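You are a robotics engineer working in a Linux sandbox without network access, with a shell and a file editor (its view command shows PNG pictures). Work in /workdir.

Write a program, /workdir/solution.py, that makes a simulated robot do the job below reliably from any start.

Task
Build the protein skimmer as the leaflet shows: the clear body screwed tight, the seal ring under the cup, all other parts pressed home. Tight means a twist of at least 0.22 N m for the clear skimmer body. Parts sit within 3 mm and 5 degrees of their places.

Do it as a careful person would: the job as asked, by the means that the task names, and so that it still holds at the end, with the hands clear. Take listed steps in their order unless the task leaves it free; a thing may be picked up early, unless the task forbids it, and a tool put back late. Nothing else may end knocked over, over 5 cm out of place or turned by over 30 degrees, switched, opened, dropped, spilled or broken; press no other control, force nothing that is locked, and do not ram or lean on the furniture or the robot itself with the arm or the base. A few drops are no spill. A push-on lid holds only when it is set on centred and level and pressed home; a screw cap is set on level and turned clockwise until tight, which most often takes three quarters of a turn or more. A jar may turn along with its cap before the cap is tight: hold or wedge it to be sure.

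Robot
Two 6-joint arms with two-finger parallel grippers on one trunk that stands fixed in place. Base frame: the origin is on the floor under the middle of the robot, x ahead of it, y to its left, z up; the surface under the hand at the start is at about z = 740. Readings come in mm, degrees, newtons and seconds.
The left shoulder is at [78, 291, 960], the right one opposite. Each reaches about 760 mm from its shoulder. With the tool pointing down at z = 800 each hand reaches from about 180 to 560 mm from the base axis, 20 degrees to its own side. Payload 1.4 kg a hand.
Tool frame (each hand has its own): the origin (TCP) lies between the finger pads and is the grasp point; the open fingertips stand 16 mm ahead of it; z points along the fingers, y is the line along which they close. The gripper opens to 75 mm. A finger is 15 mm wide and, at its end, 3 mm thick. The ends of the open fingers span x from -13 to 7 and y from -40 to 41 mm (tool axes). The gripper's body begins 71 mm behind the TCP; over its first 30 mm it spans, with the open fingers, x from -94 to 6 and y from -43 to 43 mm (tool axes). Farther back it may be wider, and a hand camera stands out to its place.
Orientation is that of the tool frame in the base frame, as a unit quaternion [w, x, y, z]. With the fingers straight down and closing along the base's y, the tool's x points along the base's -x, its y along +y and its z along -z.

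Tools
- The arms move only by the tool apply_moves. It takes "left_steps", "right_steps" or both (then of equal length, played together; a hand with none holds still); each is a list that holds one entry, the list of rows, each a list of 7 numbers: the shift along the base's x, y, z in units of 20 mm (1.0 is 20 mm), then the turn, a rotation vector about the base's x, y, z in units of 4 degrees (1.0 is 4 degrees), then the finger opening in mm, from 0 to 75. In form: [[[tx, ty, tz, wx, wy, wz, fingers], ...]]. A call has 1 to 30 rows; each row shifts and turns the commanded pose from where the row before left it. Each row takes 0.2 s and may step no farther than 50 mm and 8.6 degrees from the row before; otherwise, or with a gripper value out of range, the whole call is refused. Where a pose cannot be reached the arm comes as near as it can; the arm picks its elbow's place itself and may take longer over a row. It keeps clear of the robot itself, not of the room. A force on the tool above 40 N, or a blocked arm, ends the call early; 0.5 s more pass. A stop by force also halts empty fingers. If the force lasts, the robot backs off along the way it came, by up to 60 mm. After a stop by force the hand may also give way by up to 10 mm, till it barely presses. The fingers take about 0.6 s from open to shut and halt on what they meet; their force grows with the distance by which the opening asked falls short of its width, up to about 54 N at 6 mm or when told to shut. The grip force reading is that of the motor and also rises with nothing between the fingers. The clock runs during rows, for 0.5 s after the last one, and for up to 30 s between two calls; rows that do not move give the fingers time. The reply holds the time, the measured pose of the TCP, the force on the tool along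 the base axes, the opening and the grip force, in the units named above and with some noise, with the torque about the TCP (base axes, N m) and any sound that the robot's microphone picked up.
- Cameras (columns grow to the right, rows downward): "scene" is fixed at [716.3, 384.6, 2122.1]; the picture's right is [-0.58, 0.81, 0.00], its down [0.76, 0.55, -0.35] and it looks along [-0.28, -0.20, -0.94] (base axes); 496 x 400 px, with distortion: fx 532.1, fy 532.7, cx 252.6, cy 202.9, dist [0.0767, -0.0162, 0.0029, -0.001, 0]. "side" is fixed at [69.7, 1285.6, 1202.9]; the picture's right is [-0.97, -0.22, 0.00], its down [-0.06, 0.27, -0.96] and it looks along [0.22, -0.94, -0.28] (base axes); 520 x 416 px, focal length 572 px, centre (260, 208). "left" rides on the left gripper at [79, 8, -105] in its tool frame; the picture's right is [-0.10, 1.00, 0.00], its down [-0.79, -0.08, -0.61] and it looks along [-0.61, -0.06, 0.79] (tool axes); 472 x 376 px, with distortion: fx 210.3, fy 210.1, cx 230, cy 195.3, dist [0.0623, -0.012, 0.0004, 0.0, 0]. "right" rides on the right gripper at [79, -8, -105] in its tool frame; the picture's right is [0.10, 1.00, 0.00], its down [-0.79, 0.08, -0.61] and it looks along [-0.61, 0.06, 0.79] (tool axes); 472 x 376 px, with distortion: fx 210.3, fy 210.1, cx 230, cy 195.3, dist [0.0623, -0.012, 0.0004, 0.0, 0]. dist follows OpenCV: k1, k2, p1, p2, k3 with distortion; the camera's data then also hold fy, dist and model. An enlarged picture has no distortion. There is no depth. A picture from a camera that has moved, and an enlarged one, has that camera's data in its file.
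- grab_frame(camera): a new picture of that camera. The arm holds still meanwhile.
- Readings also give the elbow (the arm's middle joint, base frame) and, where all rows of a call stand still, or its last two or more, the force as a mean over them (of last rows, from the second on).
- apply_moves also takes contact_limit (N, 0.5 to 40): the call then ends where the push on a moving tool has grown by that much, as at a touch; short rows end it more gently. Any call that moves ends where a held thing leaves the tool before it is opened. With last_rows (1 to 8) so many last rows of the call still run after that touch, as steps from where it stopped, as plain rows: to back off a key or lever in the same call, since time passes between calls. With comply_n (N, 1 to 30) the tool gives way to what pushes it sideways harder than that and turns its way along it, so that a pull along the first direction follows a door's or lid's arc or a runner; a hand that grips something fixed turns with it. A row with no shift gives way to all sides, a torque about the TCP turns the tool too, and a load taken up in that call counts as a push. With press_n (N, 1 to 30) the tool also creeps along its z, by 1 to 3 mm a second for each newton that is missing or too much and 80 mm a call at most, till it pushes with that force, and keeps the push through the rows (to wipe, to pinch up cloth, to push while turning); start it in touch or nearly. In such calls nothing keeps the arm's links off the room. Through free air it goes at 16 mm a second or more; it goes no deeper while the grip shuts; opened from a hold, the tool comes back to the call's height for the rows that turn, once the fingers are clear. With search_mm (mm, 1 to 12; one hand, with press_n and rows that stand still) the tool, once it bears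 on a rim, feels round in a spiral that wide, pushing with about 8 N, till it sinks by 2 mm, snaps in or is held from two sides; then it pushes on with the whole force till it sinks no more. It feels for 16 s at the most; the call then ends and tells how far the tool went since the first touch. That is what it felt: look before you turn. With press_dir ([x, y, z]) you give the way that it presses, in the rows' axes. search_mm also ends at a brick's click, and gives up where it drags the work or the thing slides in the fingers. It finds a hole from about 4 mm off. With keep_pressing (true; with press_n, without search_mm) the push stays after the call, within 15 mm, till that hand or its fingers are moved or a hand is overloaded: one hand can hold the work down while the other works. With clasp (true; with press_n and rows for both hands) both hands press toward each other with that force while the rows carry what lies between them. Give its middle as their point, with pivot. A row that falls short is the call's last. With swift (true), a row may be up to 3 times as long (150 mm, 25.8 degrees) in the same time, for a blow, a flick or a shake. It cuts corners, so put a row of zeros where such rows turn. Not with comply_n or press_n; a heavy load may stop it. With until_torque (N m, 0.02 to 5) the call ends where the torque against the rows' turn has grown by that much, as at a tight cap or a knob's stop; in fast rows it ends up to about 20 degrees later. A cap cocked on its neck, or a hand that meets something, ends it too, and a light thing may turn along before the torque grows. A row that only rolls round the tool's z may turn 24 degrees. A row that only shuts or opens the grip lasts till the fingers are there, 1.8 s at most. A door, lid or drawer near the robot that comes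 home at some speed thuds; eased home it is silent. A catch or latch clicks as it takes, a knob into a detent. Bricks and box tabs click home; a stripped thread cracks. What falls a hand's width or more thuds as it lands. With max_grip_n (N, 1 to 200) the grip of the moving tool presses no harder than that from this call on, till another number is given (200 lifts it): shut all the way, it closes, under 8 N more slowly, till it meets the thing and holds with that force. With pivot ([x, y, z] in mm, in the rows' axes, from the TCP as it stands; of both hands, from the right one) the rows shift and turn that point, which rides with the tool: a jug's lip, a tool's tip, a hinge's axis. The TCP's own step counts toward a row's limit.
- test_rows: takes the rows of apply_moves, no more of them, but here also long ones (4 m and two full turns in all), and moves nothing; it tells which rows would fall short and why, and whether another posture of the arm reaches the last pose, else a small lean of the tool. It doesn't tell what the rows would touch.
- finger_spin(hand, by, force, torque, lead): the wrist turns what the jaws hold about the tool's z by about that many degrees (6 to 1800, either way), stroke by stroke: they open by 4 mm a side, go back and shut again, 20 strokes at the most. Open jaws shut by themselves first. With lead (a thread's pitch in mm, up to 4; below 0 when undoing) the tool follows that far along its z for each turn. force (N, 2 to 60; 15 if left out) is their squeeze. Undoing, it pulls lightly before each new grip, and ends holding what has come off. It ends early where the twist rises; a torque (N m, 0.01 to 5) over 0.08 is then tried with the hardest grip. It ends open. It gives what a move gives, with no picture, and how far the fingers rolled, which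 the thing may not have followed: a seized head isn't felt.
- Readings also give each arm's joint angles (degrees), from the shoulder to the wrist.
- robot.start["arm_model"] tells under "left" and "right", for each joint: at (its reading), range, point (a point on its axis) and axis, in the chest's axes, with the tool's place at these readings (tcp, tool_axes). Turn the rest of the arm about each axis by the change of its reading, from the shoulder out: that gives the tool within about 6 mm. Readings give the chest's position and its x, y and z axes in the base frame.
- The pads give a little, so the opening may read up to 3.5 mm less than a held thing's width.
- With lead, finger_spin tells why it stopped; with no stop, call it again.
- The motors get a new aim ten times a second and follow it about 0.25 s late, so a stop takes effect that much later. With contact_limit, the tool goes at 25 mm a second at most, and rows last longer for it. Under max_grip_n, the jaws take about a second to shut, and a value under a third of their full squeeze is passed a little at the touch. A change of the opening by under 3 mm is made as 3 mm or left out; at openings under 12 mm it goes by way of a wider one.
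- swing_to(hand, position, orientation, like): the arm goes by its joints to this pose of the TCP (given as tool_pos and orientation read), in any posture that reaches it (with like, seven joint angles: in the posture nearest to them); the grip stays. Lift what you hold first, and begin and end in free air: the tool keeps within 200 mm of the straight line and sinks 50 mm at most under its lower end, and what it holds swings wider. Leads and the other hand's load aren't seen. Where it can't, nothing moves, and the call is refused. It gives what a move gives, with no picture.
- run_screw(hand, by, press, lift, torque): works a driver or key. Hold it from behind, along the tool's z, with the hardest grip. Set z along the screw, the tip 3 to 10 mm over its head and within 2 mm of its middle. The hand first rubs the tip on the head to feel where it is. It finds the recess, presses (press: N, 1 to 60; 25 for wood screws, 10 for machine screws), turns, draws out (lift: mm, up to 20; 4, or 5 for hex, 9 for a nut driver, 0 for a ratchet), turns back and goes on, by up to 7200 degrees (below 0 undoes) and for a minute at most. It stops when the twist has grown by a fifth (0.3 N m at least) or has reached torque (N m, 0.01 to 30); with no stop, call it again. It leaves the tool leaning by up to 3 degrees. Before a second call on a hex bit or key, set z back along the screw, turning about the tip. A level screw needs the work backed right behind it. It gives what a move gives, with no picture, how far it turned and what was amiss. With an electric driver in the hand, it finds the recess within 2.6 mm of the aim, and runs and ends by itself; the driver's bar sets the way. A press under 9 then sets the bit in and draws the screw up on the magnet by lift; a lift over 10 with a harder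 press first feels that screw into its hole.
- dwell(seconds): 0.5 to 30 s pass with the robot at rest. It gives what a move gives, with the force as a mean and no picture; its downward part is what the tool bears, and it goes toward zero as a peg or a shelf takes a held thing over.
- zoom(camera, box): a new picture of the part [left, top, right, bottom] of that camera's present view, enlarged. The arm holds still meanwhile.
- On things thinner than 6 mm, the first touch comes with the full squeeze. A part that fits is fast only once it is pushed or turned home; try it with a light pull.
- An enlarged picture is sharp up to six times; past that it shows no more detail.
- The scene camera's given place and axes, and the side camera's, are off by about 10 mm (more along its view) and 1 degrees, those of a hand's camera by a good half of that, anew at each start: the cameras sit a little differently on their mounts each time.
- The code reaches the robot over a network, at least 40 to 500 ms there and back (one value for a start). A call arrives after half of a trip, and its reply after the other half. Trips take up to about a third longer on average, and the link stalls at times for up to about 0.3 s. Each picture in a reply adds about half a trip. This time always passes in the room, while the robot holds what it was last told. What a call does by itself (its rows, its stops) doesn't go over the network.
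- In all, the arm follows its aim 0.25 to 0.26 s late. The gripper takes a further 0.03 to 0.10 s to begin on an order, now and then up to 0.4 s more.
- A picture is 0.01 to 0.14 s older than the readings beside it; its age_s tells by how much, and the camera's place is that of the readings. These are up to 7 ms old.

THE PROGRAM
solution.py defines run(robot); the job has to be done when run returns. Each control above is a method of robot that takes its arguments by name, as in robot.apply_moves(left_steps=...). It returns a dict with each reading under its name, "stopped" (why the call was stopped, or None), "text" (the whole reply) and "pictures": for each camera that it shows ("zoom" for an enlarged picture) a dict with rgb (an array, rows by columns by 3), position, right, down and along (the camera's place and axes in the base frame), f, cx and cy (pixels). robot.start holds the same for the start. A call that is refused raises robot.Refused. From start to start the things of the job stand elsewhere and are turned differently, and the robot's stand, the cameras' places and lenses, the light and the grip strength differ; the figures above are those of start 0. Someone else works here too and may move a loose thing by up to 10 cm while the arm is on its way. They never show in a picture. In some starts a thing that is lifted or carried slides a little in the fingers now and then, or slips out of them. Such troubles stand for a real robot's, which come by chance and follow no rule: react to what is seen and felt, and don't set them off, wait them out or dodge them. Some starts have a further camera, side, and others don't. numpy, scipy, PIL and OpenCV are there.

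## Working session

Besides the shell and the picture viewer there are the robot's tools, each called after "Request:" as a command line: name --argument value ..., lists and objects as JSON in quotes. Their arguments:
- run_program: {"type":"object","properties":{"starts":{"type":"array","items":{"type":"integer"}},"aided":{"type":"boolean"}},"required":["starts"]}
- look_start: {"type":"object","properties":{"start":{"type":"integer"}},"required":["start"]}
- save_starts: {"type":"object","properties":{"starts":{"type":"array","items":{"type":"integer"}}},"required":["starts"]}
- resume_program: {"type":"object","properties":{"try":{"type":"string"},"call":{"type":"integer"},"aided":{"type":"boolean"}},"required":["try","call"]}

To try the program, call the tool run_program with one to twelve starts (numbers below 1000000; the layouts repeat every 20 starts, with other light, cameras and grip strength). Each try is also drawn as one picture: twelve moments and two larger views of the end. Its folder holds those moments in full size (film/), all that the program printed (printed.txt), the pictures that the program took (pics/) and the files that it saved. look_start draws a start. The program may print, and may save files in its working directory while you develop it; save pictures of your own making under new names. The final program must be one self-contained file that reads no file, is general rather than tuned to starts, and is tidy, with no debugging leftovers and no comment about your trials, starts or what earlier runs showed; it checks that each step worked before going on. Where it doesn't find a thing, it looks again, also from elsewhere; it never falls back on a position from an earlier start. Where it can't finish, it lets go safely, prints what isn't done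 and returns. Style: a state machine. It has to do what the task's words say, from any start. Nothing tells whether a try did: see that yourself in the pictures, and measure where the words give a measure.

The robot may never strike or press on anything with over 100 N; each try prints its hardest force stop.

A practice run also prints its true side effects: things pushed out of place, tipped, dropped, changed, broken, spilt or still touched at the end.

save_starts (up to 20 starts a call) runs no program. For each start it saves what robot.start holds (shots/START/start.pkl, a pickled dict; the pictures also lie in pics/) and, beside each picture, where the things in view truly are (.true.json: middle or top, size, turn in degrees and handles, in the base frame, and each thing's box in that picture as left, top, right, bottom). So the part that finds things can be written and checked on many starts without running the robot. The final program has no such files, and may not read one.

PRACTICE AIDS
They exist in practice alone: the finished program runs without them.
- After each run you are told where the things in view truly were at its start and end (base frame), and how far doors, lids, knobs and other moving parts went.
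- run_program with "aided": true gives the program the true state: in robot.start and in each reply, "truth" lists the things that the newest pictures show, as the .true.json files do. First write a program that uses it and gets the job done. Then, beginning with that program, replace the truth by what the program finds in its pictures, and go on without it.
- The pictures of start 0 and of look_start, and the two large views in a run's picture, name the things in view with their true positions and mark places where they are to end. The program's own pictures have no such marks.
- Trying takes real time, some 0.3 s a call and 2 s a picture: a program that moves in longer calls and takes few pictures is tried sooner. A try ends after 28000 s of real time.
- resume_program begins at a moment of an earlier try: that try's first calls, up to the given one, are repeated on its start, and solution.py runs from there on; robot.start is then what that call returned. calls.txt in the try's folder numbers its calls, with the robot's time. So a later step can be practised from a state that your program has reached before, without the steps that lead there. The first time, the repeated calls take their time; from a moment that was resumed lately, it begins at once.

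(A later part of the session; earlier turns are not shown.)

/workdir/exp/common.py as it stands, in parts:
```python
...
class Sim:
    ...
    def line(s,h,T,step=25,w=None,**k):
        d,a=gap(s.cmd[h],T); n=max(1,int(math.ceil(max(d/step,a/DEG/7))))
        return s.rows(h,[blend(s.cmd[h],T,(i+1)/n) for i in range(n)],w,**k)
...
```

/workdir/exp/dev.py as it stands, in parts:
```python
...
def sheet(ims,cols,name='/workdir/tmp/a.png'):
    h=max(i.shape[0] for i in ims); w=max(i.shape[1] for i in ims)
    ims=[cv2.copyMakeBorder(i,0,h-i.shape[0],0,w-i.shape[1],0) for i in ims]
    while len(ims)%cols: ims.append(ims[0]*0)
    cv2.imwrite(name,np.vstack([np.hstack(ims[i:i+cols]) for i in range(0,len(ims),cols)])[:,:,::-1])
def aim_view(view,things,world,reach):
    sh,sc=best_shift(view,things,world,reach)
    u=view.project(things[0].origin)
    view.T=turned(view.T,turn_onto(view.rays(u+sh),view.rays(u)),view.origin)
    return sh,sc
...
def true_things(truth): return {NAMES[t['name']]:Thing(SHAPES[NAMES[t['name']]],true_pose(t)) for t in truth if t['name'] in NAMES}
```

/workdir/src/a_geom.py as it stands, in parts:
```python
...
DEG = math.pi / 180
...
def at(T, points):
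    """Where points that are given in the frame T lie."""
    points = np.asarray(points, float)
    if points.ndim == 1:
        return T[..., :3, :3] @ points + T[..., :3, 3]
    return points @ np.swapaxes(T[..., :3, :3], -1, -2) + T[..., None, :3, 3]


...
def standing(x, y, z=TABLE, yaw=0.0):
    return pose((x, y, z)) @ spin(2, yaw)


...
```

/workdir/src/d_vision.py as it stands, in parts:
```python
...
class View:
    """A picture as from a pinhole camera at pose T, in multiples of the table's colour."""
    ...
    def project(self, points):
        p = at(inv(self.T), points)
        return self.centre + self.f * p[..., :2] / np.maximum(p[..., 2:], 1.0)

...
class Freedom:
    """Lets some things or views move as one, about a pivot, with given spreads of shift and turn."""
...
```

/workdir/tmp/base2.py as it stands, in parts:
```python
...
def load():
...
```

Request:
run_program --starts '[0,1,2,3,4,5,6,7,8,9,10,11]' --aided true

```text
start 0: the program ran to its end; ended at 9 s after 15 calls; force stops 0; side effects: none; picture: runs/009_start0/film.png
truly, at the start (base frame, mm): skimmer base middle [318.0, 15.0, 773.0], turned 107.0 degrees; black seal ring middle [300.0, -207.0, 761.0], turned -100.0 degrees; red bubble plate middle [460.0, 475.0, 750.0], turned 32.0 degrees; clear skimmer body middle [448.0, 303.0, 773.0], turned 153.0 degrees; collection cup middle [495.0, -257.0, 771.0], turned 131.0 degrees; red cup lid middle [540.0, -17.0, 753.0], turned 115.0 degrees; grey drain pipe middle [319.0, 405.0, 797.0], turned -96.0 degrees; red level knob middle [460.0, 125.0, 754.0], turned -117.0 degrees; blue air tube middle [285.0, -287.0, 800.0], turned -100.0 degrees; white air muffler middle [449.0, -391.0, 753.0], turned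 36.0 degrees; skimmer parts holder middle [295.0, -236.0, 754.0], turned -100.0 degrees
truly, at the end (base frame, mm): skimmer base middle [318.0, 15.0, 773.0], turned 107.0 degrees; black seal ring middle [300.0, -207.0, 761.0], turned -100.0 degrees; red bubble plate middle [460.0, 475.0, 750.0], turned 32.0 degrees; clear skimmer body middle [448.0, 303.0, 773.0], turned 153.0 degrees; collection cup middle [495.0, -257.0, 771.0], turned 131.0 degrees; red cup lid middle [540.0, -17.0, 753.0], turned 115.0 degrees; grey drain pipe middle [319.0, 405.0, 797.0], turned -96.0 degrees; red level knob middle [460.0, 125.0, 754.0], turned -117.0 degrees; blue air tube middle [285.0, -287.0, 800.0], turned -100.0 degrees; white air muffler middle [449.0, -391.0, 753.0], turned 36.0 degrees; skimmer parts holder middle [295.0, -236.0, 754.0], turned -100.0 degrees

start 1: the program ran to its end; ended at 6 s after 15 calls; force stops 0; side effects: none; picture: runs/009_start1/film.png
truly, at the start (base frame, mm): skimmer base middle [383.0, -9.0, 773.0], turned -7.0 degrees; black seal ring middle [417.0, -209.0, 761.0], turned -72.0 degrees; red bubble plate middle [576.0, 88.0, 750.0], turned -79.0 degrees; clear skimmer body middle [412.0, 182.0, 773.0], turned -146.0 degrees; collection cup middle [380.0, -505.0, 771.0], turned 154.0 degrees; red cup lid middle [327.0, -407.0, 753.0], turned 31.0 degrees; grey drain pipe middle [575.0, 273.0, 797.0], turned -126.0 degrees; red level knob middle [567.0, -20.0, 754.0], turned 66.0 degrees; blue air tube middle [443.0, -287.0, 800.0], turned -72.0 degrees; white air muffler middle [304.0, -115.0, 753.0], turned 115.0 degrees; skimmer parts holder middle [427.0, -237.0, 754.0], turned -72.0 degrees
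truly, at the end (base frame, mm): skimmer base middle [383.0, -9.0, 773.0], turned -7.0 degrees; black seal ring middle [417.0, -209.0, 761.0], turned -72.0 degrees; red bubble plate middle [576.0, 88.0, 750.0], turned -79.0 degrees; clear skimmer body middle [412.0, 182.0, 773.0], turned -146.0 degrees; collection cup middle [380.0, -505.0, 771.0], turned 154.0 degrees; red cup lid middle [327.0, -407.0, 753.0], turned 31.0 degrees; grey drain pipe middle [575.0, 273.0, 797.0], turned -126.0 degrees; red level knob middle [567.0, -20.0, 754.0], turned 66.0 degrees; blue air tube middle [443.0, -287.0, 800.0], turned -72.0 degrees; white air muffler middle [304.0, -115.0, 753.0], turned 115.0 degrees

start 2: the program ran to its end; ended at 8 s after 15 calls; force stops 0; side effects: none; picture: runs/009_start2/film.png
truly, at the start (base frame, mm): skimmer base middle [290.0, 31.0, 773.0], turned -152.0 degrees; black seal ring middle [514.0, -179.0, 761.0], turned -87.0 degrees; red bubble plate middle [342.0, 233.0, 750.0], turned -143.0 degrees; clear skimmer body middle [508.0, 69.0, 773.0], turned -10.0 degrees; collection cup middle [313.0, -276.0, 771.0], turned -97.0 degrees; red cup lid middle [225.0, -289.0, 753.0], turned 105.0 degrees; grey drain pipe middle [272.0, 351.0, 797.0], turned -106.0 degrees; red level knob middle [382.0, 373.0, 754.0], turned -29.0 degrees; blue air tube middle [518.0, -261.0, 800.0], turned -87.0 degrees; white air muffler middle [198.0, -102.0, 753.0], turned -32.0 degrees; skimmer parts holder middle [516.0, -209.0, 754.0], turned -87.0 degrees
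truly, at the end (base frame, mm): skimmer base middle [290.0, 31.0, 773.0], turned -152.0 degrees; black seal ring middle [514.0, -179.0, 761.0], turned -87.0 degrees; red bubble plate middle [342.0, 233.0, 750.0], turned -143.0 degrees; clear skimmer body middle [508.0, 69.0, 773.0], turned -10.0 degrees; collection cup middle [313.0, -276.0, 771.0], turned -97.0 degrees; red cup lid middle [225.0, -289.0, 753.0], turned 105.0 degrees; grey drain pipe middle [272.0, 351.0, 797.0], turned -106.0 degrees; red level knob middle [382.0, 373.0, 754.0], turned -29.0 degrees; blue air tube middle [518.0, -261.0, 800.0], turned -87.0 degrees; white air muffler middle [198.0, -102.0, 753.0], turned -32.0 degrees

start 3: the program ran to its end; ended at 10 s after 15 calls; force stops 0; side effects: none; picture: runs/009_start3/film.png
truly, at the start (base frame, mm): skimmer base middle [469.0, 130.0, 773.0], turned 9.0 degrees; black seal ring middle [522.0, -171.0, 761.0], turned -92.0 degrees; red bubble plate middle [341.0, -28.0, 750.0], turned 76.0 degrees; clear skimmer body middle [649.0, 331.0, 773.0], turned 117.0 degrees; collection cup middle [463.0, -349.0, 771.0], turned 64.0 degrees; red cup lid middle [526.0, -67.0, 753.0], turned 72.0 degrees; grey drain pipe middle [364.0, 395.0, 797.0], turned -121.0 degrees; red level knob middle [443.0, -45.0, 754.0], turned 122.0 degrees; blue air tube middle [520.0, -253.0, 800.0], turned -92.0 degrees; white air muffler middle [568.0, -374.0, 753.0], turned 130.0 degrees; skimmer parts holder middle [522.0, -201.0, 754.0], turned -92.0 degrees
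truly, at the end (base frame, mm): skimmer base middle [469.0, 130.0, 773.0], turned 9.0 degrees; black seal ring middle [522.0, -171.0, 761.0], turned -92.0 degrees; red bubble plate middle [341.0, -28.0, 750.0], turned 76.0 degrees; clear skimmer body middle [649.0, 331.0, 773.0], turned 117.0 degrees; collection cup middle [463.0, -349.0, 771.0], turned 64.0 degrees; red cup lid middle [526.0, -67.0, 753.0], turned 72.0 degrees; grey drain pipe middle [364.0, 395.0, 797.0], turned -121.0 degrees; red level knob middle [443.0, -45.0, 754.0], turned 122.0 degrees; blue air tube middle [520.0, -253.0, 800.0], turned -92.0 degrees; white air muffler middle [568.0, -374.0, 753.0], turned 130.0 degrees

start 4: the program ran to its end; ended at 8 s after 15 calls; force stops 0; side effects: none; picture: runs/009_start4/film.png
truly, at the start (base frame, mm): skimmer base middle [433.0, -98.0, 773.0], turned 140.0 degrees; black seal ring middle [568.0, -265.0, 761.0], turned -86.0 degrees; red bubble plate middle [357.0, 70.0, 750.0], turned 113.0 degrees; clear skimmer body middle [495.0, 140.0, 773.0], turned -146.0 degrees; collection cup middle [610.0, -559.0, 771.0], turned 111.0 degrees; red cup lid middle [616.0, -19.0, 753.0], turned 91.0 degrees; grey drain pipe middle [546.0, 332.0, 797.0], turned -74.0 degrees; red level knob middle [377.0, 150.0, 754.0], turned 29.0 degrees; blue air tube middle [573.0, -347.0, 800.0], turned -86.0 degrees; white air muffler middle [374.0, -437.0, 753.0], turned -169.0 degrees
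truly, at the end (base frame, mm): skimmer base middle [433.0, -98.0, 773.0], turned 140.0 degrees; black seal ring middle [568.0, -265.0, 761.0], turned -86.0 degrees; red bubble plate middle [357.0, 70.0, 750.0], turned 113.0 degrees; clear skimmer body middle [495.0, 140.0, 773.0], turned -146.0 degrees; collection cup middle [610.0, -559.0, 771.0], turned 111.0 degrees; red cup lid middle [616.0, -19.0, 753.0], turned 91.0 degrees; grey drain pipe middle [546.0, 332.0, 797.0], turned -74.0 degrees; red level knob middle [377.0, 150.0, 754.0], turned 29.0 degrees; blue air tube middle [573.0, -347.0, 800.0], turned -86.0 degrees; white air muffler middle [374.0, -437.0, 753.0], turned -169.0 degrees

start 5: the program ran to its end; ended at 8 s after 15 calls; force stops 0; side effects: none; picture: runs/009_start5/film.png
truly, at the start (base frame, mm): skimmer base middle [441.0, 159.0, 773.0], turned -76.0 degrees; black seal ring middle [436.0, -134.0, 761.0], turned -90.0 degrees; red bubble plate middle [252.0, -52.0, 750.0], turned 145.0 degrees; clear skimmer body middle [272.0, 323.0, 773.0], turned 64.0 degrees; collection cup middle [320.0, -423.0, 771.0], turned 156.0 degrees; red cup lid middle [356.0, -4.0, 753.0], turned -119.0 degrees; grey drain pipe middle [391.0, 314.0, 797.0], turned -62.0 degrees; red level knob middle [278.0, 24.0, 754.0], turned 34.0 degrees; blue air tube middle [436.0, -216.0, 800.0], turned -90.0 degrees; white air muffler middle [339.0, -155.0, 753.0], turned -106.0 degrees; skimmer parts holder middle [436.0, -164.0, 754.0], turned -90.0 degrees
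truly, at the end (base frame, mm): skimmer base middle [441.0, 159.0, 773.0], turned -76.0 degrees; black seal ring middle [436.0, -134.0, 761.0], turned -90.0 degrees; red bubble plate middle [252.0, -52.0, 750.0], turned 145.0 degrees; clear skimmer body middle [272.0, 323.0, 773.0], turned 64.0 degrees; collection cup middle [320.0, -423.0, 771.0], turned 156.0 degrees; red cup lid middle [356.0, -4.0, 753.0], turned -119.0 degrees; grey drain pipe middle [391.0, 314.0, 797.0], turned -62.0 degrees; red level knob middle [278.0, 24.0, 754.0], turned 34.0 degrees; blue air tube middle [436.0, -216.0, 800.0], turned -90.0 degrees; white air muffler middle [339.0, -155.0, 753.0], turned -106.0 degrees

start 6: the program ran to its end; ended at 11 s after 15 calls; force stops 0; side effects: none; picture: runs/009_start6/film.png
truly, at the start (base frame, mm): skimmer base middle [345.0, 33.0, 773.0], turned 20.0 degrees; black seal ring middle [536.0, -41.0, 761.0], turned -106.0 degrees; red bubble plate middle [493.0, 236.0, 750.0], turned -112.0 degrees; clear skimmer body middle [328.0, 257.0, 773.0], turned -17.0 degrees; collection cup middle [483.0, -254.0, 771.0], turned 136.0 degrees; red cup lid middle [275.0, -295.0, 753.0], turned 154.0 degrees; grey drain pipe middle [498.0, 501.0, 797.0], turned -115.0 degrees; red level knob middle [285.0, 170.0, 754.0], turned 5.0 degrees; blue air tube middle [514.0, -119.0, 800.0], turned -106.0 degrees; white air muffler middle [280.0, -136.0, 753.0], turned -93.0 degrees; skimmer parts holder middle [528.0, -69.0, 754.0], turned -106.0 degrees; leaflet middle [721.0, 171.0, 873.0], turned -94.0 degrees
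truly, at the end (base frame, mm): skimmer base middle [345.0, 33.0, 773.0], turned 20.0 degrees; black seal ring middle [536.0, -41.0, 761.0], turned -106.0 degrees; red bubble plate middle [493.0, 236.0, 750.0], turned -112.0 degrees; clear skimmer body middle [328.0, 257.0, 773.0], turned -17.0 degrees; collection cup middle [483.0, -254.0, 771.0], turned 136.0 degrees; red cup lid middle [275.0, -295.0, 753.0], turned 154.0 degrees; grey drain pipe middle [498.0, 501.0, 797.0], turned -115.0 degrees; red level knob middle [285.0, 170.0, 754.0], turned 5.0 degrees; blue air tube middle [514.0, -119.0, 800.0], turned -106.0 degrees; white air muffler middle [280.0, -136.0, 753.0], turned -93.0 degrees

start 7: the program ran to its end; ended at 9 s after 15 calls; force stops 0; side effects: none; picture: runs/009_start7/film.png
truly, at the start (base frame, mm): skimmer base middle [538.0, -93.0, 773.0], turned 78.0 degrees; black seal ring middle [468.0, -274.0, 761.0], turned -97.0 degrees; red bubble plate middle [358.0, 89.0, 750.0], turned -72.0 degrees; clear skimmer body middle [508.0, 171.0, 773.0], turned -61.0 degrees; collection cup middle [350.0, -509.0, 771.0], turned -16.0 degrees; red cup lid middle [332.0, -18.0, 753.0], turned 70.0 degrees; grey drain pipe middle [634.0, 226.0, 797.0], turned -99.0 degrees; red level knob middle [409.0, -109.0, 754.0], turned -94.0 degrees; blue air tube middle [458.0, -355.0, 800.0], turned -97.0 degrees; white air muffler middle [530.0, -429.0, 753.0], turned -104.0 degrees; skimmer parts holder middle [465.0, -304.0, 754.0], turned -97.0 degrees
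truly, at the end (base frame, mm): skimmer base middle [538.0, -93.0, 773.0], turned 78.0 degrees; black seal ring middle [468.0, -274.0, 761.0], turned -97.0 degrees; red bubble plate middle [358.0, 89.0, 750.0], turned -72.0 degrees; clear skimmer body middle [508.0, 171.0, 773.0], turned -61.0 degrees; collection cup middle [350.0, -509.0, 771.0], turned -16.0 degrees; red cup lid middle [332.0, -18.0, 753.0], turned 70.0 degrees; grey drain pipe middle [634.0, 226.0, 797.0], turned -99.0 degrees; red level knob middle [409.0, -109.0, 754.0], turned -94.0 degrees; blue air tube middle [458.0, -355.0, 800.0], turned -97.0 degrees; white air muffler middle [530.0, -429.0, 753.0], turned -104.0 degrees

start 8: the program ran to its end; ended at 8 s after 15 calls; force stops 0; side effects: none; picture: runs/009_start8/film.png
truly, at the start (base frame, mm): skimmer base middle [444.0, 5.0, 773.0], turned -67.0 degrees; black seal ring middle [358.0, -266.0, 761.0], turned -56.0 degrees; red bubble plate middle [267.0, -131.0, 750.0], turned -11.0 degrees; clear skimmer body middle [606.0, 386.0, 773.0], turned -140.0 degrees; collection cup middle [580.0, -488.0, 771.0], turned 150.0 degrees; red cup lid middle [305.0, 45.0, 753.0], turned -116.0 degrees; grey drain pipe middle [521.0, 224.0, 797.0], turned -57.0 degrees; red level knob middle [454.0, 315.0, 754.0], turned 175.0 degrees; blue air tube middle [404.0, -333.0, 800.0], turned -56.0 degrees; white air muffler middle [572.0, -110.0, 753.0], turned -112.0 degrees; skimmer parts holder middle [374.0, -290.0, 754.0], turned -56.0 degrees
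truly, at the end (base frame, mm): skimmer base middle [444.0, 5.0, 773.0], turned -67.0 degrees; black seal ring middle [358.0, -266.0, 761.0], turned -56.0 degrees; red bubble plate middle [267.0, -131.0, 750.0], turned -11.0 degrees; clear skimmer body middle [606.0, 386.0, 773.0], turned -140.0 degrees; collection cup middle [580.0, -488.0, 771.0], turned 150.0 degrees; red cup lid middle [305.0, 45.0, 753.0], turned -116.0 degrees; grey drain pipe middle [521.0, 224.0, 797.0], turned -57.0 degrees; red level knob middle [454.0, 315.0, 754.0], turned 175.0 degrees; blue air tube middle [404.0, -333.0, 800.0], turned -56.0 degrees; white air muffler middle [572.0, -110.0, 753.0], turned -112.0 degrees; skimmer parts holder middle [374.0, -290.0, 754.0], turned -56.0 degrees

start 9: the program ran to its end; ended at 14 s after 15 calls; force stops 0; side effects: none; picture: runs/009_start9/film.png
truly, at the start (base frame, mm): skimmer base middle [349.0, -31.0, 773.0], turned -24.0 degrees; black seal ring middle [346.0, -223.0, 761.0], turned -67.0 degrees; red bubble plate middle [403.0, 416.0, 750.0], turned 123.0 degrees; clear skimmer body middle [530.0, 255.0, 773.0], turned 51.0 degrees; collection cup middle [393.0, -452.0, 771.0], turned 1.0 degrees; red cup lid middle [523.0, -191.0, 753.0], turned 82.0 degrees; grey drain pipe middle [312.0, 308.0, 797.0], turned -102.0 degrees; red level knob middle [196.0, 15.0, 754.0], turned -162.0 degrees; blue air tube middle [378.0, -298.0, 800.0], turned -67.0 degrees; white air muffler middle [236.0, -390.0, 753.0], turned -15.0 degrees; skimmer parts holder middle [358.0, -250.0, 754.0], turned -67.0 degrees; leaflet middle [693.0, -136.0, 873.0], turned -95.0 degrees
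truly, at the end (base frame, mm): skimmer base middle [349.0, -31.0, 773.0], turned -24.0 degrees; black seal ring middle [346.0, -223.0, 761.0], turned -67.0 degrees; red bubble plate middle [403.0, 416.0, 750.0], turned 123.0 degrees; clear skimmer body middle [530.0, 255.0, 773.0], turned 51.0 degrees; collection cup middle [393.0, -452.0, 771.0], turned 1.0 degrees; red cup lid middle [523.0, -191.0, 753.0], turned 82.0 degrees; grey drain pipe middle [312.0, 308.0, 797.0], turned -102.0 degrees; red level knob middle [196.0, 15.0, 754.0], turned -162.0 degrees; blue air tube middle [378.0, -298.0, 800.0], turned -67.0 degrees; white air muffler middle [236.0, -390.0, 753.0], turned -15.0 degrees; skimmer parts holder middle [358.0, -250.0, 754.0], turned -67.0 degrees; purple rock middle [319.0, 846.0, 765.0], turned -5.0 degrees

start 10: the program ran to its end; ended at 7 s after 15 calls; force stops 0; side effects: none; picture: runs/009_start10/film.png
truly, at the start (base frame, mm): skimmer base middle [409.0, -75.0, 773.0], turned -127.0 degrees; black seal ring middle [324.0, -251.0, 761.0], turned -88.0 degrees; red bubble plate middle [217.0, -47.0, 750.0], turned 4.0 degrees; clear skimmer body middle [262.0, 459.0, 773.0], turned 108.0 degrees; collection cup middle [441.0, -506.0, 771.0], turned -138.0 degrees; red cup lid middle [227.0, -377.0, 753.0], turned -73.0 degrees; grey drain pipe middle [307.0, 341.0, 797.0], turned -52.0 degrees; red level knob middle [403.0, 102.0, 754.0], turned 49.0 degrees; blue air tube middle [328.0, -333.0, 800.0], turned -88.0 degrees; white air muffler middle [330.0, -411.0, 753.0], turned 18.0 degrees; skimmer parts holder middle [326.0, -281.0, 754.0], turned -88.0 degrees; leaflet middle [691.0, -23.0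, 873.0], turned -105.0 degrees
truly, at the end (base frame, mm): skimmer base middle [409.0, -75.0, 773.0], turned -127.0 degrees; black seal ring middle [324.0, -251.0, 761.0], turned -88.0 degrees; red bubble plate middle [217.0, -47.0, 750.0], turned 4.0 degrees; clear skimmer body middle [262.0, 459.0, 773.0], turned 108.0 degrees; collection cup middle [441.0, -506.0, 771.0], turned -138.0 degrees; red cup lid middle [227.0, -377.0, 753.0], turned -73.0 degrees; grey drain pipe middle [307.0, 341.0, 797.0], turned -52.0 degrees; red level knob middle [403.0, 102.0, 754.0], turned 49.0 degrees; blue air tube middle [328.0, -333.0, 800.0], turned -88.0 degrees; white air muffler middle [330.0, -411.0, 753.0], turned 18.0 degrees; skimmer parts holder middle [326.0, -281.0, 754.0], turned -88.0 degrees

start 11: the program ran to its end; ended at 9 s after 15 calls; force stops 0; side effects: none; picture: runs/009_start11/film.png
truly, at the start (base frame, mm): skimmer base middle [455.0, 78.0, 773.0], turned -30.0 degrees; black seal ring middle [485.0, -93.0, 761.0], turned -83.0 degrees; red bubble plate middle [435.0, 440.0, 750.0], turned -144.0 degrees; clear skimmer body middle [413.0, 273.0, 773.0], turned -147.0 degrees; collection cup middle [364.0, -126.0, 771.0], turned -42.0 degrees; red cup lid middle [660.0, -309.0, 753.0], turned 70.0 degrees; grey drain pipe middle [523.0, 380.0, 797.0], turned -59.0 degrees; red level knob middle [607.0, 42.0, 754.0], turned 3.0 degrees; blue air tube middle [495.0, -174.0, 800.0], turned -83.0 degrees; white air muffler middle [505.0, -320.0, 753.0], turned -110.0 degrees; skimmer parts holder middle [489.0, -123.0, 754.0], turned -83.0 degrees
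truly, at the end (base frame, mm): skimmer base middle [455.0, 78.0, 773.0], turned -30.0 degrees; black seal ring middle [485.0, -93.0, 761.0], turned -83.0 degrees; red bubble plate middle [435.0, 440.0, 750.0], turned -144.0 degrees; clear skimmer body middle [413.0, 273.0, 773.0], turned -147.0 degrees; collection cup middle [364.0, -126.0, 771.0], turned -42.0 degrees; red cup lid middle [660.0, -309.0, 753.0], turned 70.0 degrees; grey drain pipe middle [523.0, 380.0, 797.0], turned -59.0 degrees; red level knob middle [607.0, 42.0, 754.0], turned 3.0 degrees; blue air tube middle [495.0, -174.0, 800.0], turned -83.0 degrees; white air muffler middle [505.0, -320.0, 753.0], turned -110.0 degrees
```

Request:
run_program --starts '[12,13,14,15,16,17,18,19]' --aided true

```text
start 12: the program ran to its end; ended at 8 s after 15 calls; force stops 0; side effects: none; picture: runs/010_start12/film.png
truly, at the start (base frame, mm): skimmer base middle [568.0, 85.0, 773.0], turned 119.0 degrees; black seal ring middle [404.0, -51.0, 761.0], turned -92.0 degrees; red bubble plate middle [355.0, 128.0, 750.0], turned -14.0 degrees; clear skimmer body middle [541.0, 351.0, 773.0], turned 72.0 degrees; collection cup middle [523.0, -355.0, 771.0], turned 70.0 degrees; red cup lid middle [465.0, -215.0, 753.0], turned 98.0 degrees; grey drain pipe middle [628.0, 423.0, 797.0], turned -68.0 degrees; red level knob middle [399.0, 218.0, 754.0], turned 53.0 degrees; blue air tube middle [401.0, -133.0, 800.0], turned -92.0 degrees; white air muffler middle [628.0, -197.0, 753.0], turned 80.0 degrees; skimmer parts holder middle [403.0, -81.0, 754.0], turned -92.0 degrees
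truly, at the end (base frame, mm): skimmer base middle [568.0, 85.0, 773.0], turned 119.0 degrees; black seal ring middle [404.0, -51.0, 761.0], turned -92.0 degrees; red bubble plate middle [355.0, 128.0, 750.0], turned -14.0 degrees; clear skimmer body middle [541.0, 351.0, 773.0], turned 72.0 degrees; collection cup middle [523.0, -355.0, 771.0], turned 70.0 degrees; red cup lid middle [465.0, -215.0, 753.0], turned 98.0 degrees; grey drain pipe middle [628.0, 423.0, 797.0], turned -68.0 degrees; red level knob middle [399.0, 218.0, 754.0], turned 53.0 degrees; blue air tube middle [401.0, -133.0, 800.0], turned -92.0 degrees; white air muffler middle [628.0, -197.0, 753.0], turned 80.0 degrees

start 13: the program ran to its end; ended at 5 s after 15 calls; force stops 0; side effects: none; picture: runs/010_start13/film.png
truly, at the start (base frame, mm): skimmer base middle [509.0, 38.0, 773.0], turned -2.0 degrees; black seal ring middle [428.0, -263.0, 761.0], turned -117.0 degrees; red bubble plate middle [616.0, 345.0, 750.0], turned 143.0 degrees; clear skimmer body middle [436.0, 186.0, 773.0], turned -79.0 degrees; collection cup middle [583.0, -396.0, 771.0], turned -105.0 degrees; red cup lid middle [492.0, -462.0, 753.0], turned -177.0 degrees; grey drain pipe middle [372.0, 357.0, 797.0], turned -79.0 degrees; red level knob middle [554.0, 147.0, 754.0], turned -78.0 degrees; blue air tube middle [391.0, -336.0, 800.0], turned -117.0 degrees; white air muffler middle [532.0, -203.0, 753.0], turned -154.0 degrees; skimmer parts holder middle [414.0, -290.0, 754.0], turned -117.0 degrees
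truly, at the end (base frame, mm): skimmer base middle [509.0, 38.0, 773.0], turned -2.0 degrees; black seal ring middle [428.0, -263.0, 761.0], turned -117.0 degrees; red bubble plate middle [616.0, 345.0, 750.0], turned 143.0 degrees; clear skimmer body middle [436.0, 186.0, 773.0], turned -79.0 degrees; collection cup middle [583.0, -396.0, 771.0], turned -105.0 degrees; red cup lid middle [492.0, -462.0, 753.0], turned -177.0 degrees; grey drain pipe middle [372.0, 357.0, 797.0], turned -79.0 degrees; red level knob middle [554.0, 147.0, 754.0], turned -78.0 degrees; blue air tube middle [391.0, -336.0, 800.0], turned -117.0 degrees; white air muffler middle [532.0, -203.0, 753.0], turned -154.0 degrees; skimmer parts holder middle [414.0, -290.0, 754.0], turned -117.0 degrees

start 14: the program ran to its end; ended at 8 s after 15 calls; force stops 0; side effects: none; picture: runs/010_start14/film.png
truly, at the start (base frame, mm): skimmer base middle [379.0, -73.0, 773.0], turned 118.0 degrees; black seal ring middle [490.0, -277.0, 761.0], turned -95.0 degrees; red bubble plate middle [442.0, 105.0, 750.0], turned 33.0 degrees; clear skimmer body middle [590.0, 346.0, 773.0], turned -113.0 degrees; collection cup middle [357.0, -410.0, 771.0], turned 176.0 degrees; red cup lid middle [589.0, -237.0, 753.0], turned -87.0 degrees; grey drain pipe middle [405.0, 335.0, 797.0], turned -87.0 degrees; red level knob middle [543.0, -30.0, 754.0], turned -100.0 degrees; blue air tube middle [482.0, -359.0, 800.0], turned -95.0 degrees; white air muffler middle [440.0, -473.0, 753.0], turned -160.0 degrees; skimmer parts holder middle [487.0, -307.0, 754.0], turned -95.0 degrees
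truly, at the end (base frame, mm): skimmer base middle [379.0, -73.0, 773.0], turned 118.0 degrees; black seal ring middle [490.0, -277.0, 761.0], turned -95.0 degrees; red bubble plate middle [442.0, 105.0, 750.0], turned 33.0 degrees; clear skimmer body middle [590.0, 346.0, 773.0], turned -113.0 degrees; collection cup middle [357.0, -410.0, 771.0], turned 176.0 degrees; red cup lid middle [589.0, -237.0, 753.0], turned -87.0 degrees; grey drain pipe middle [405.0, 335.0, 797.0], turned -87.0 degrees; red level knob middle [543.0, -30.0, 754.0], turned -100.0 degrees; blue air tube middle [482.0, -359.0, 800.0], turned -95.0 degrees; white air muffler middle [440.0, -473.0, 753.0], turned -160.0 degrees

start 15: the program ran to its end; ended at 6 s after 15 calls; force stops 0; side effects: none; picture: runs/010_start15/film.png
truly, at the start (base frame, mm): skimmer base middle [399.0, -93.0, 773.0], turned -10.0 degrees; black seal ring middle [612.0, -228.0, 761.0], turned -93.0 degrees; red bubble plate middle [401.0, 124.0, 750.0], turned -67.0 degrees; clear skimmer body middle [547.0, 51.0, 773.0], turned -154.0 degrees; collection cup middle [506.0, -299.0, 771.0], turned -114.0 degrees; red cup lid middle [372.0, -397.0, 753.0], turned -113.0 degrees; grey drain pipe middle [367.0, 348.0, 797.0], turned -54.0 degrees; red level knob middle [316.0, 68.0, 754.0], turned 9.0 degrees; blue air tube middle [609.0, -310.0, 800.0], turned -93.0 degrees; white air muffler middle [484.0, -538.0, 753.0], turned 32.0 degrees; skimmer parts holder middle [611.0, -258.0, 754.0], turned -93.0 degrees
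truly, at the end (base frame, mm): skimmer base middle [399.0, -93.0, 773.0], turned -10.0 degrees; black seal ring middle [612.0, -228.0, 761.0], turned -93.0 degrees; red bubble plate middle [401.0, 124.0, 750.0], turned -67.0 degrees; clear skimmer body middle [547.0, 51.0, 773.0], turned -154.0 degrees; collection cup middle [506.0, -299.0, 771.0], turned -114.0 degrees; red cup lid middle [372.0, -397.0, 753.0], turned -113.0 degrees; grey drain pipe middle [367.0, 348.0, 797.0], turned -54.0 degrees; red level knob middle [316.0, 68.0, 754.0], turned 9.0 degrees; blue air tube middle [609.0, -310.0, 800.0], turned -93.0 degrees; white air muffler middle [484.0, -538.0, 753.0], turned 32.0 degrees

start 16: the program ran to its end; ended at 10 s after 15 calls; force stops 0; side effects: none; picture: runs/010_start16/film.png
truly, at the start (base frame, mm): skimmer base middle [288.0, 113.0, 773.0], turned -130.0 degrees; black seal ring middle [286.0, -313.0, 761.0], turned -63.0 degrees; red bubble plate middle [256.0, 325.0, 750.0], turned 78.0 degrees; clear skimmer body middle [457.0, -71.0, 773.0], turned -156.0 degrees; collection cup middle [340.0, -624.0, 771.0], turned -34.0 degrees; red cup lid middle [427.0, -221.0, 753.0], turned -53.0 degrees; grey drain pipe middle [431.0, 245.0, 797.0], turned -104.0 degrees; red level knob middle [474.0, 330.0, 754.0], turned 133.0 degrees; blue air tube middle [324.0, -386.0, 800.0], turned -63.0 degrees; white air muffler middle [258.0, -69.0, 753.0], turned -57.0 degrees; skimmer parts holder middle [300.0, -340.0, 754.0], turned -63.0 degrees; leaflet middle [696.0, -196.0, 873.0], turned -97.0 degrees
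truly, at the end (base frame, mm): skimmer base middle [288.0, 113.0, 773.0], turned -130.0 degrees; black seal ring middle [286.0, -313.0, 761.0], turned -63.0 degrees; red bubble plate middle [256.0, 325.0, 750.0], turned 78.0 degrees; clear skimmer body middle [457.0, -71.0, 773.0], turned -156.0 degrees; collection cup middle [340.0, -624.0, 771.0], turned -34.0 degrees; red cup lid middle [427.0, -221.0, 753.0], turned -53.0 degrees; grey drain pipe middle [431.0, 245.0, 797.0], turned -104.0 degrees; red level knob middle [474.0, 330.0, 754.0], turned 133.0 degrees; blue air tube middle [324.0, -386.0, 800.0], turned -63.0 degrees; white air muffler middle [258.0, -69.0, 753.0], turned -57.0 degrees; skimmer parts holder middle [300.0, -340.0, 754.0], turned -63.0 degrees; purple rock middle [319.0, 796.0, 765.0], turned -5.0 degrees

start 17: the program ran to its end; ended at 11 s after 15 calls; force stops 0; side effects: none; picture: runs/010_start17/film.png
truly, at the start (base frame, mm): skimmer base middle [418.0, 65.0, 773.0], turned 103.0 degrees; black seal ring middle [576.0, -203.0, 761.0], turned -119.0 degrees; red bubble plate middle [467.0, 236.0, 750.0], turned 84.0 degrees; clear skimmer body middle [301.0, 326.0, 773.0], turned -163.0 degrees; collection cup middle [383.0, -429.0, 771.0], turned -46.0 degrees; red cup lid middle [280.0, -150.0, 753.0], turned 148.0 degrees; grey drain pipe middle [467.0, 390.0, 797.0], turned -65.0 degrees; red level knob middle [259.0, 91.0, 754.0], turned 97.0 degrees; blue air tube middle [537.0, -275.0, 800.0], turned -119.0 degrees; white air muffler middle [374.0, -338.0, 753.0], turned -29.0 degrees; skimmer parts holder middle [562.0, -229.0, 754.0], turned -119.0 degrees
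truly, at the end (base frame, mm): skimmer base middle [418.0, 65.0, 773.0], turned 103.0 degrees; black seal ring middle [576.0, -203.0, 761.0], turned -119.0 degrees; red bubble plate middle [467.0, 236.0, 750.0], turned 84.0 degrees; clear skimmer body middle [301.0, 326.0, 773.0], turned -163.0 degrees; collection cup middle [383.0, -429.0, 771.0], turned -46.0 degrees; red cup lid middle [280.0, -150.0, 753.0], turned 148.0 degrees; grey drain pipe middle [467.0, 390.0, 797.0], turned -65.0 degrees; red level knob middle [259.0, 91.0, 754.0], turned 97.0 degrees; blue air tube middle [537.0, -275.0, 800.0], turned -119.0 degrees; white air muffler middle [374.0, -338.0, 753.0], turned -29.0 degrees

start 18: the program ran to its end; ended at 8 s after 15 calls; force stops 0; side effects: none; picture: runs/010_start18/film.png
truly, at the start (base frame, mm): skimmer base middle [508.0, 0.0, 773.0], turned 106.0 degrees; black seal ring middle [564.0, -210.0, 761.0], turned -111.0 degrees; red bubble plate middle [360.0, 47.0, 750.0], turned 64.0 degrees; clear skimmer body middle [430.0, 285.0, 773.0], turned 142.0 degrees; collection cup middle [476.0, -379.0, 771.0], turned 21.0 degrees; red cup lid middle [370.0, -65.0, 753.0], turned -63.0 degrees; grey drain pipe middle [522.0, 216.0, 797.0], turned -91.0 degrees; red level knob middle [642.0, 338.0, 754.0], turned -123.0 degrees; blue air tube middle [534.0, -286.0, 800.0], turned -111.0 degrees; white air muffler middle [398.0, -224.0, 753.0], turned -2.0 degrees; skimmer parts holder middle [553.0, -238.0, 754.0], turned -111.0 degrees
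truly, at the end (base frame, mm): skimmer base middle [508.0, 0.0, 773.0], turned 106.0 degrees; black seal ring middle [564.0, -210.0, 761.0], turned -111.0 degrees; red bubble plate middle [360.0, 47.0, 750.0], turned 64.0 degrees; clear skimmer body middle [430.0, 285.0, 773.0], turned 142.0 degrees; collection cup middle [476.0, -379.0, 771.0], turned 21.0 degrees; red cup lid middle [370.0, -65.0, 753.0], turned -63.0 degrees; grey drain pipe middle [522.0, 216.0, 797.0], turned -91.0 degrees; red level knob middle [642.0, 338.0, 754.0], turned -123.0 degrees; blue air tube middle [534.0, -286.0, 800.0], turned -111.0 degrees; white air muffler middle [398.0, -224.0, 753.0], turned -2.0 degrees

start 19: the program ran to its end; ended at 8 s after 15 calls; force stops 0; side effects: none; picture: runs/010_start19/film.png
truly, at the start (base frame, mm): skimmer base middle [525.0, 129.0, 773.0], turned 158.0 degrees; black seal ring middle [629.0, -82.0, 761.0], turned -115.0 degrees; red bubble plate middle [381.0, 397.0, 750.0], turned 115.0 degrees; clear skimmer body middle [669.0, 542.0, 773.0], turned 58.0 degrees; collection cup middle [425.0, -319.0, 771.0], turned -98.0 degrees; red cup lid middle [361.0, 186.0, 753.0], turned 16.0 degrees; grey drain pipe middle [484.0, 346.0, 797.0], turned -91.0 degrees; red level knob middle [708.0, 290.0, 754.0], turned -37.0 degrees; blue air tube middle [595.0, -156.0, 800.0], turned -115.0 degrees; white air muffler middle [379.0, -210.0, 753.0], turned -42.0 degrees
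truly, at the end (base frame, mm): skimmer base middle [525.0, 129.0, 773.0], turned 158.0 degrees; black seal ring middle [629.0, -82.0, 761.0], turned -115.0 degrees; red bubble plate middle [381.0, 397.0, 750.0], turned 115.0 degrees; clear skimmer body middle [669.0, 542.0, 773.0], turned 58.0 degrees; collection cup middle [425.0, -319.0, 771.0], turned -98.0 degrees; red cup lid middle [361.0, 186.0, 753.0], turned 16.0 degrees; grey drain pipe middle [484.0, 346.0, 797.0], turned -91.0 degrees; red level knob middle [708.0, 290.0, 754.0], turned -37.0 degrees; blue air tube middle [595.0, -156.0, 800.0], turned -115.0 degrees; white air muffler middle [379.0, -210.0, 753.0], turned -42.0 degrees
```

```bash
cd /workdir
cat >> exp/dev.py <<'E'
def survey_log(s): return pickle.load(open('/workdir/runs/%s_start%d/log.pkl'%('009' if s<12 else '010',s),'rb'))
def survey_truth(s):
    tr={}
    for p in survey_log(s):
        for t in p['truth'] or []: tr[t['name']]=t
    return tr
E
python3 - <<'E'
exec(open('/workdir/exp/dev.py').read())
sheet([cv2.resize(survey_log(s)[0]['rgb'],None,fx=.75,fy=.75,interpolation=cv2.INTER_AREA) for s in range(20)],5)
for s in range(20):
    t=survey_truth(s).get('leaflet'); print(s,t and (t['centre'],t['yaw']),end='; ')
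E
```

```text
0 None; 1 None; 2 None; 3 None; 4 None; 5 None; 6 None; 7 None; 8 None; 9 None; 10 None; 11 None; 12 None; 13 None; 14 None; 15 None; 16 None; 17 None; 18 None; 19 None; 
```

View /workdir/tmp/a.png

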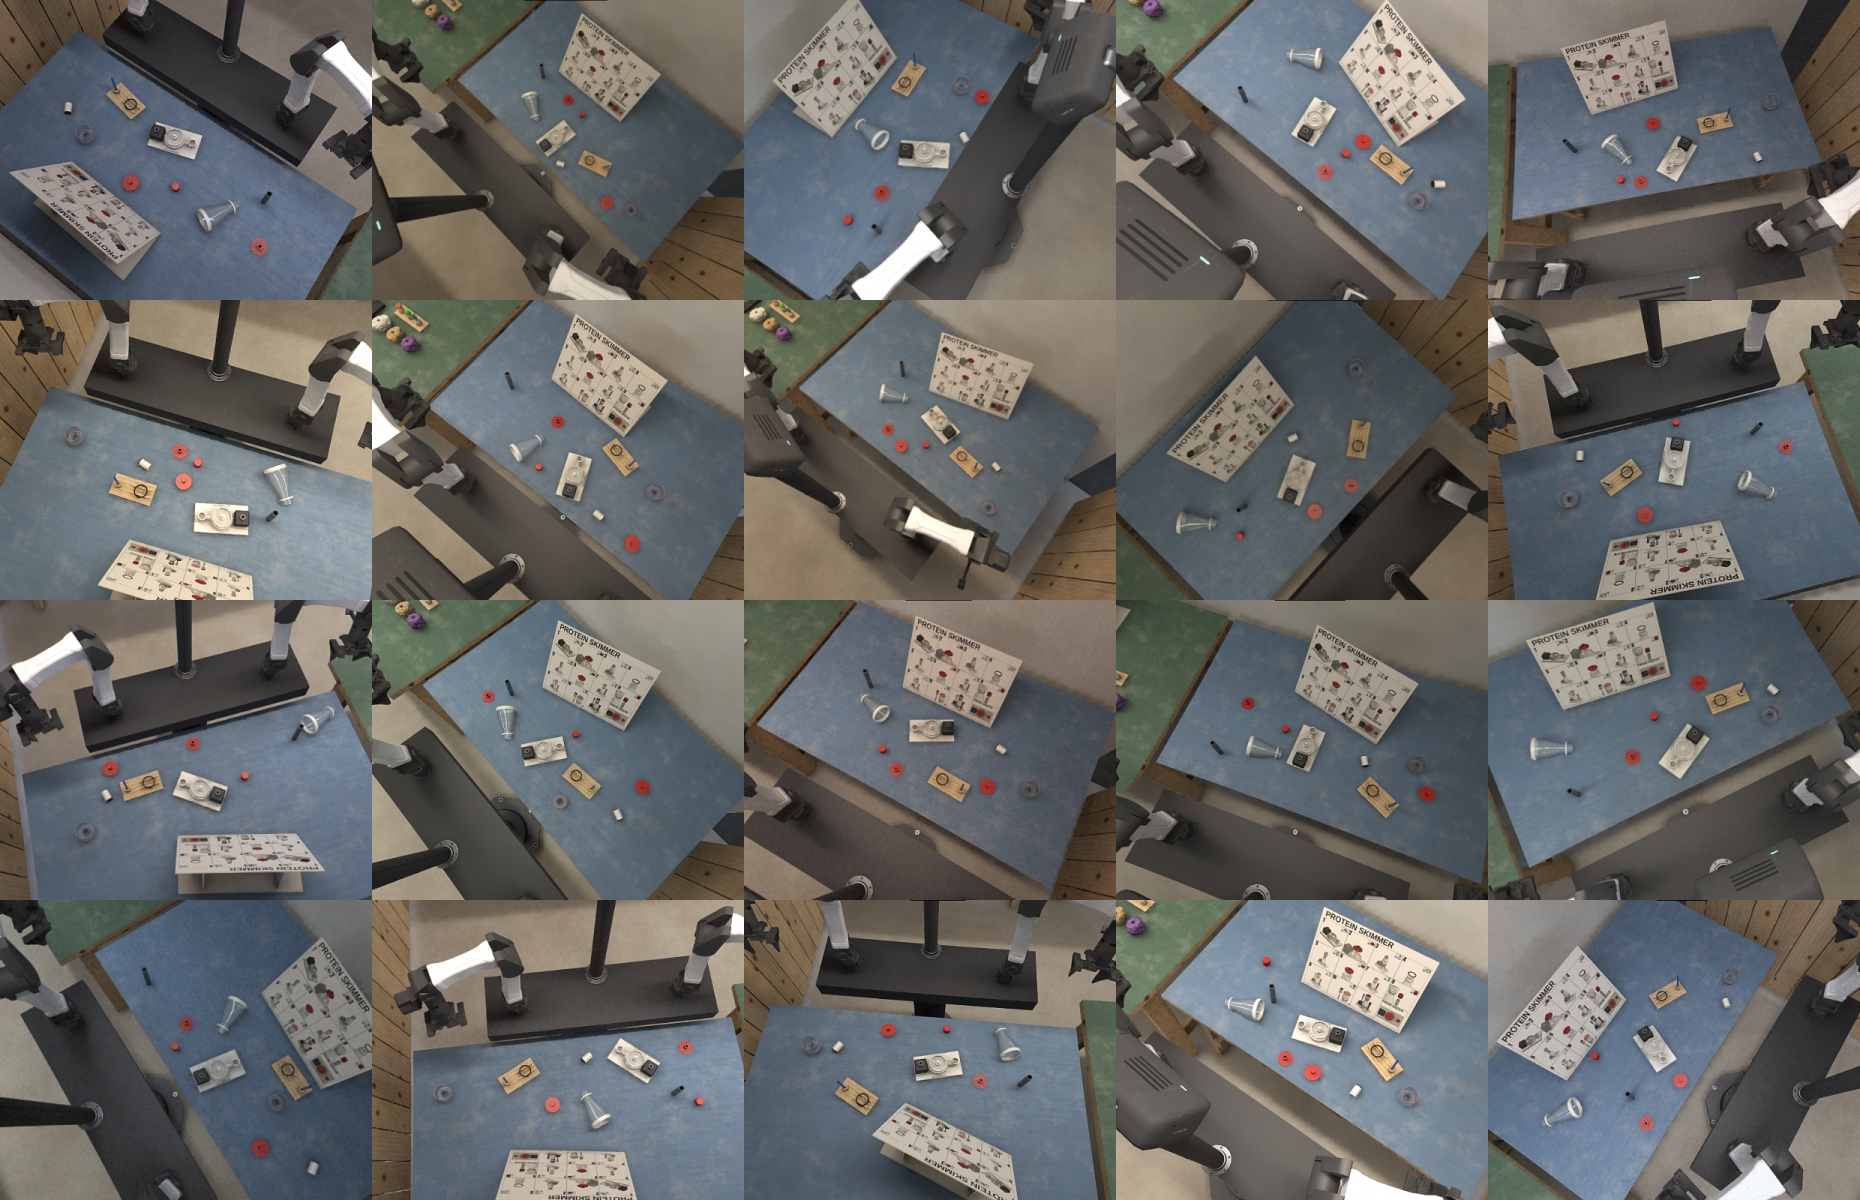

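```bash
cd /workdir && python3 - <<'E'
exec(open('/workdir/exp/dev.py').read())
L=survey_log(6); print([(p['cam'],p['tag'],p['rgb'].shape,round(p['f']),len(p['truth'] or [])) for p in L]); print(list(survey_truth(6)))
for s in range(20):
    T={}
    for f in glob.glob(f'shots/{s}/pics/*.true.json'):
        j=json.load(open(f)); j=j if isinstance(j,list) else j.get('things',j)
        for t in j: T[t['name']]=t
    t=T.get('leaflet'); print(s,t and (t['centre'],t['yaw']),end='; ')
print(t)
E
```

```text
[('scene', 'full', (400, 496, 3), 360, 10), ('scene', 'tile', (394, 496, 3), 1076, 10), ('scene', 'tile', (394, 496, 3), 892, 10), ('scene', 'tile', (394, 496, 3), 934, 10), ('scene', 'tile', (394, 496, 3), 971, 10), ('scene', 'tile', (394, 496, 3), 907, 10), ('scene', 'tile', (394, 496, 3), 939, 10), ('scene', 'tile', (394, 496, 3), 986, 10), ('scene', 'tile', (394, 496, 3), 1038, 10), ('left', 'full', (376, 472, 3), 210, 10), ('left', 'finger', (376, 472, 3), 421, 10), ('right', 'full', (376, 472, 3), 210, 10), ('right', 'finger', (376, 472, 3), 421, 10)]
['skimmer base', 'black seal ring', 'red bubble plate', 'clear skimmer body', 'collection cup', 'red cup lid', 'grey drain pipe', 'red level knob', 'blue air tube', 'white air muffler']
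0 None; 1 None; 2 None; 3 None; 4 None; 5 None; 6 ([721.0, 171.0, 873.0], -94.0); 7 None; 8 None; 9 ([693.0, -136.0, 873.0], -95.0); 10 ([691.0, -23.0, 873.0], -105.0); 11 None; 12 None; 13 None; 14 None; 15 None; 16 ([696.0, -196.0, 873.0], -97.0); 17 None; 18 None; 19 None; None
```

```bash
cd /workdir && cat > tmp/leaf.py <<'E'
exec(open('/workdir/exp/dev.py').read())
LF={4:(840,59,-80),6:(721,171,-94),9:(693,-136,-95),10:(691,-23,-105),16:(696,-196,-97)}
ims=[]
def wire(im,v,T,lo,hi,s,col):
    P=np.array([(x,y,z) for x in (lo[0],hi[0]) for y in (lo[1],hi[1]) for z in (lo[2],hi[2])],float); u=(v.project(at(T,P))+.5)*s-.5
    for i in range(8):
        for b in (1,2,4):
            if not i&b: cv2.line(im,tuple(u[i].round().astype(int)),tuple(u[i|b].round().astype(int)),col,1,cv2.LINE_AA)
for s,cam in ((10,'side'),(9,'side'),(16,'side'),(10,'scene'),(9,'scene'),(6,'side')):
    p=survey_log(s)[0] if cam=='scene' else pickle.load(open(f'shots/{s}/start.pkl','rb'))['pictures'][cam]
    v=View(p); TH=true_things(survey_truth(s).values()); W=list(TH.values())
    aim_view(v,W,W,20); fit([(v,t) for t in W],W,[Freedom([v],10,DEG)],(6,3))
    im=cv2.resize(v.rgb,None,fx=1.25,fy=1.25,interpolation=cv2.INTER_CUBIC)
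    x,y,a=LF[s]; wire(im,v,standing(x,y,yaw=a*DEG),(-210,-96.5,0),(210,96.5,265),1.25,(255,0,255))
    wire(im,v,np.eye(4),(-75,-390,900),(120,390,960),1.25,(0,255,0))
    ims.append(im)
sheet(ims,3)
E
python3 tmp/leaf.py
```

```text
(no output)
```

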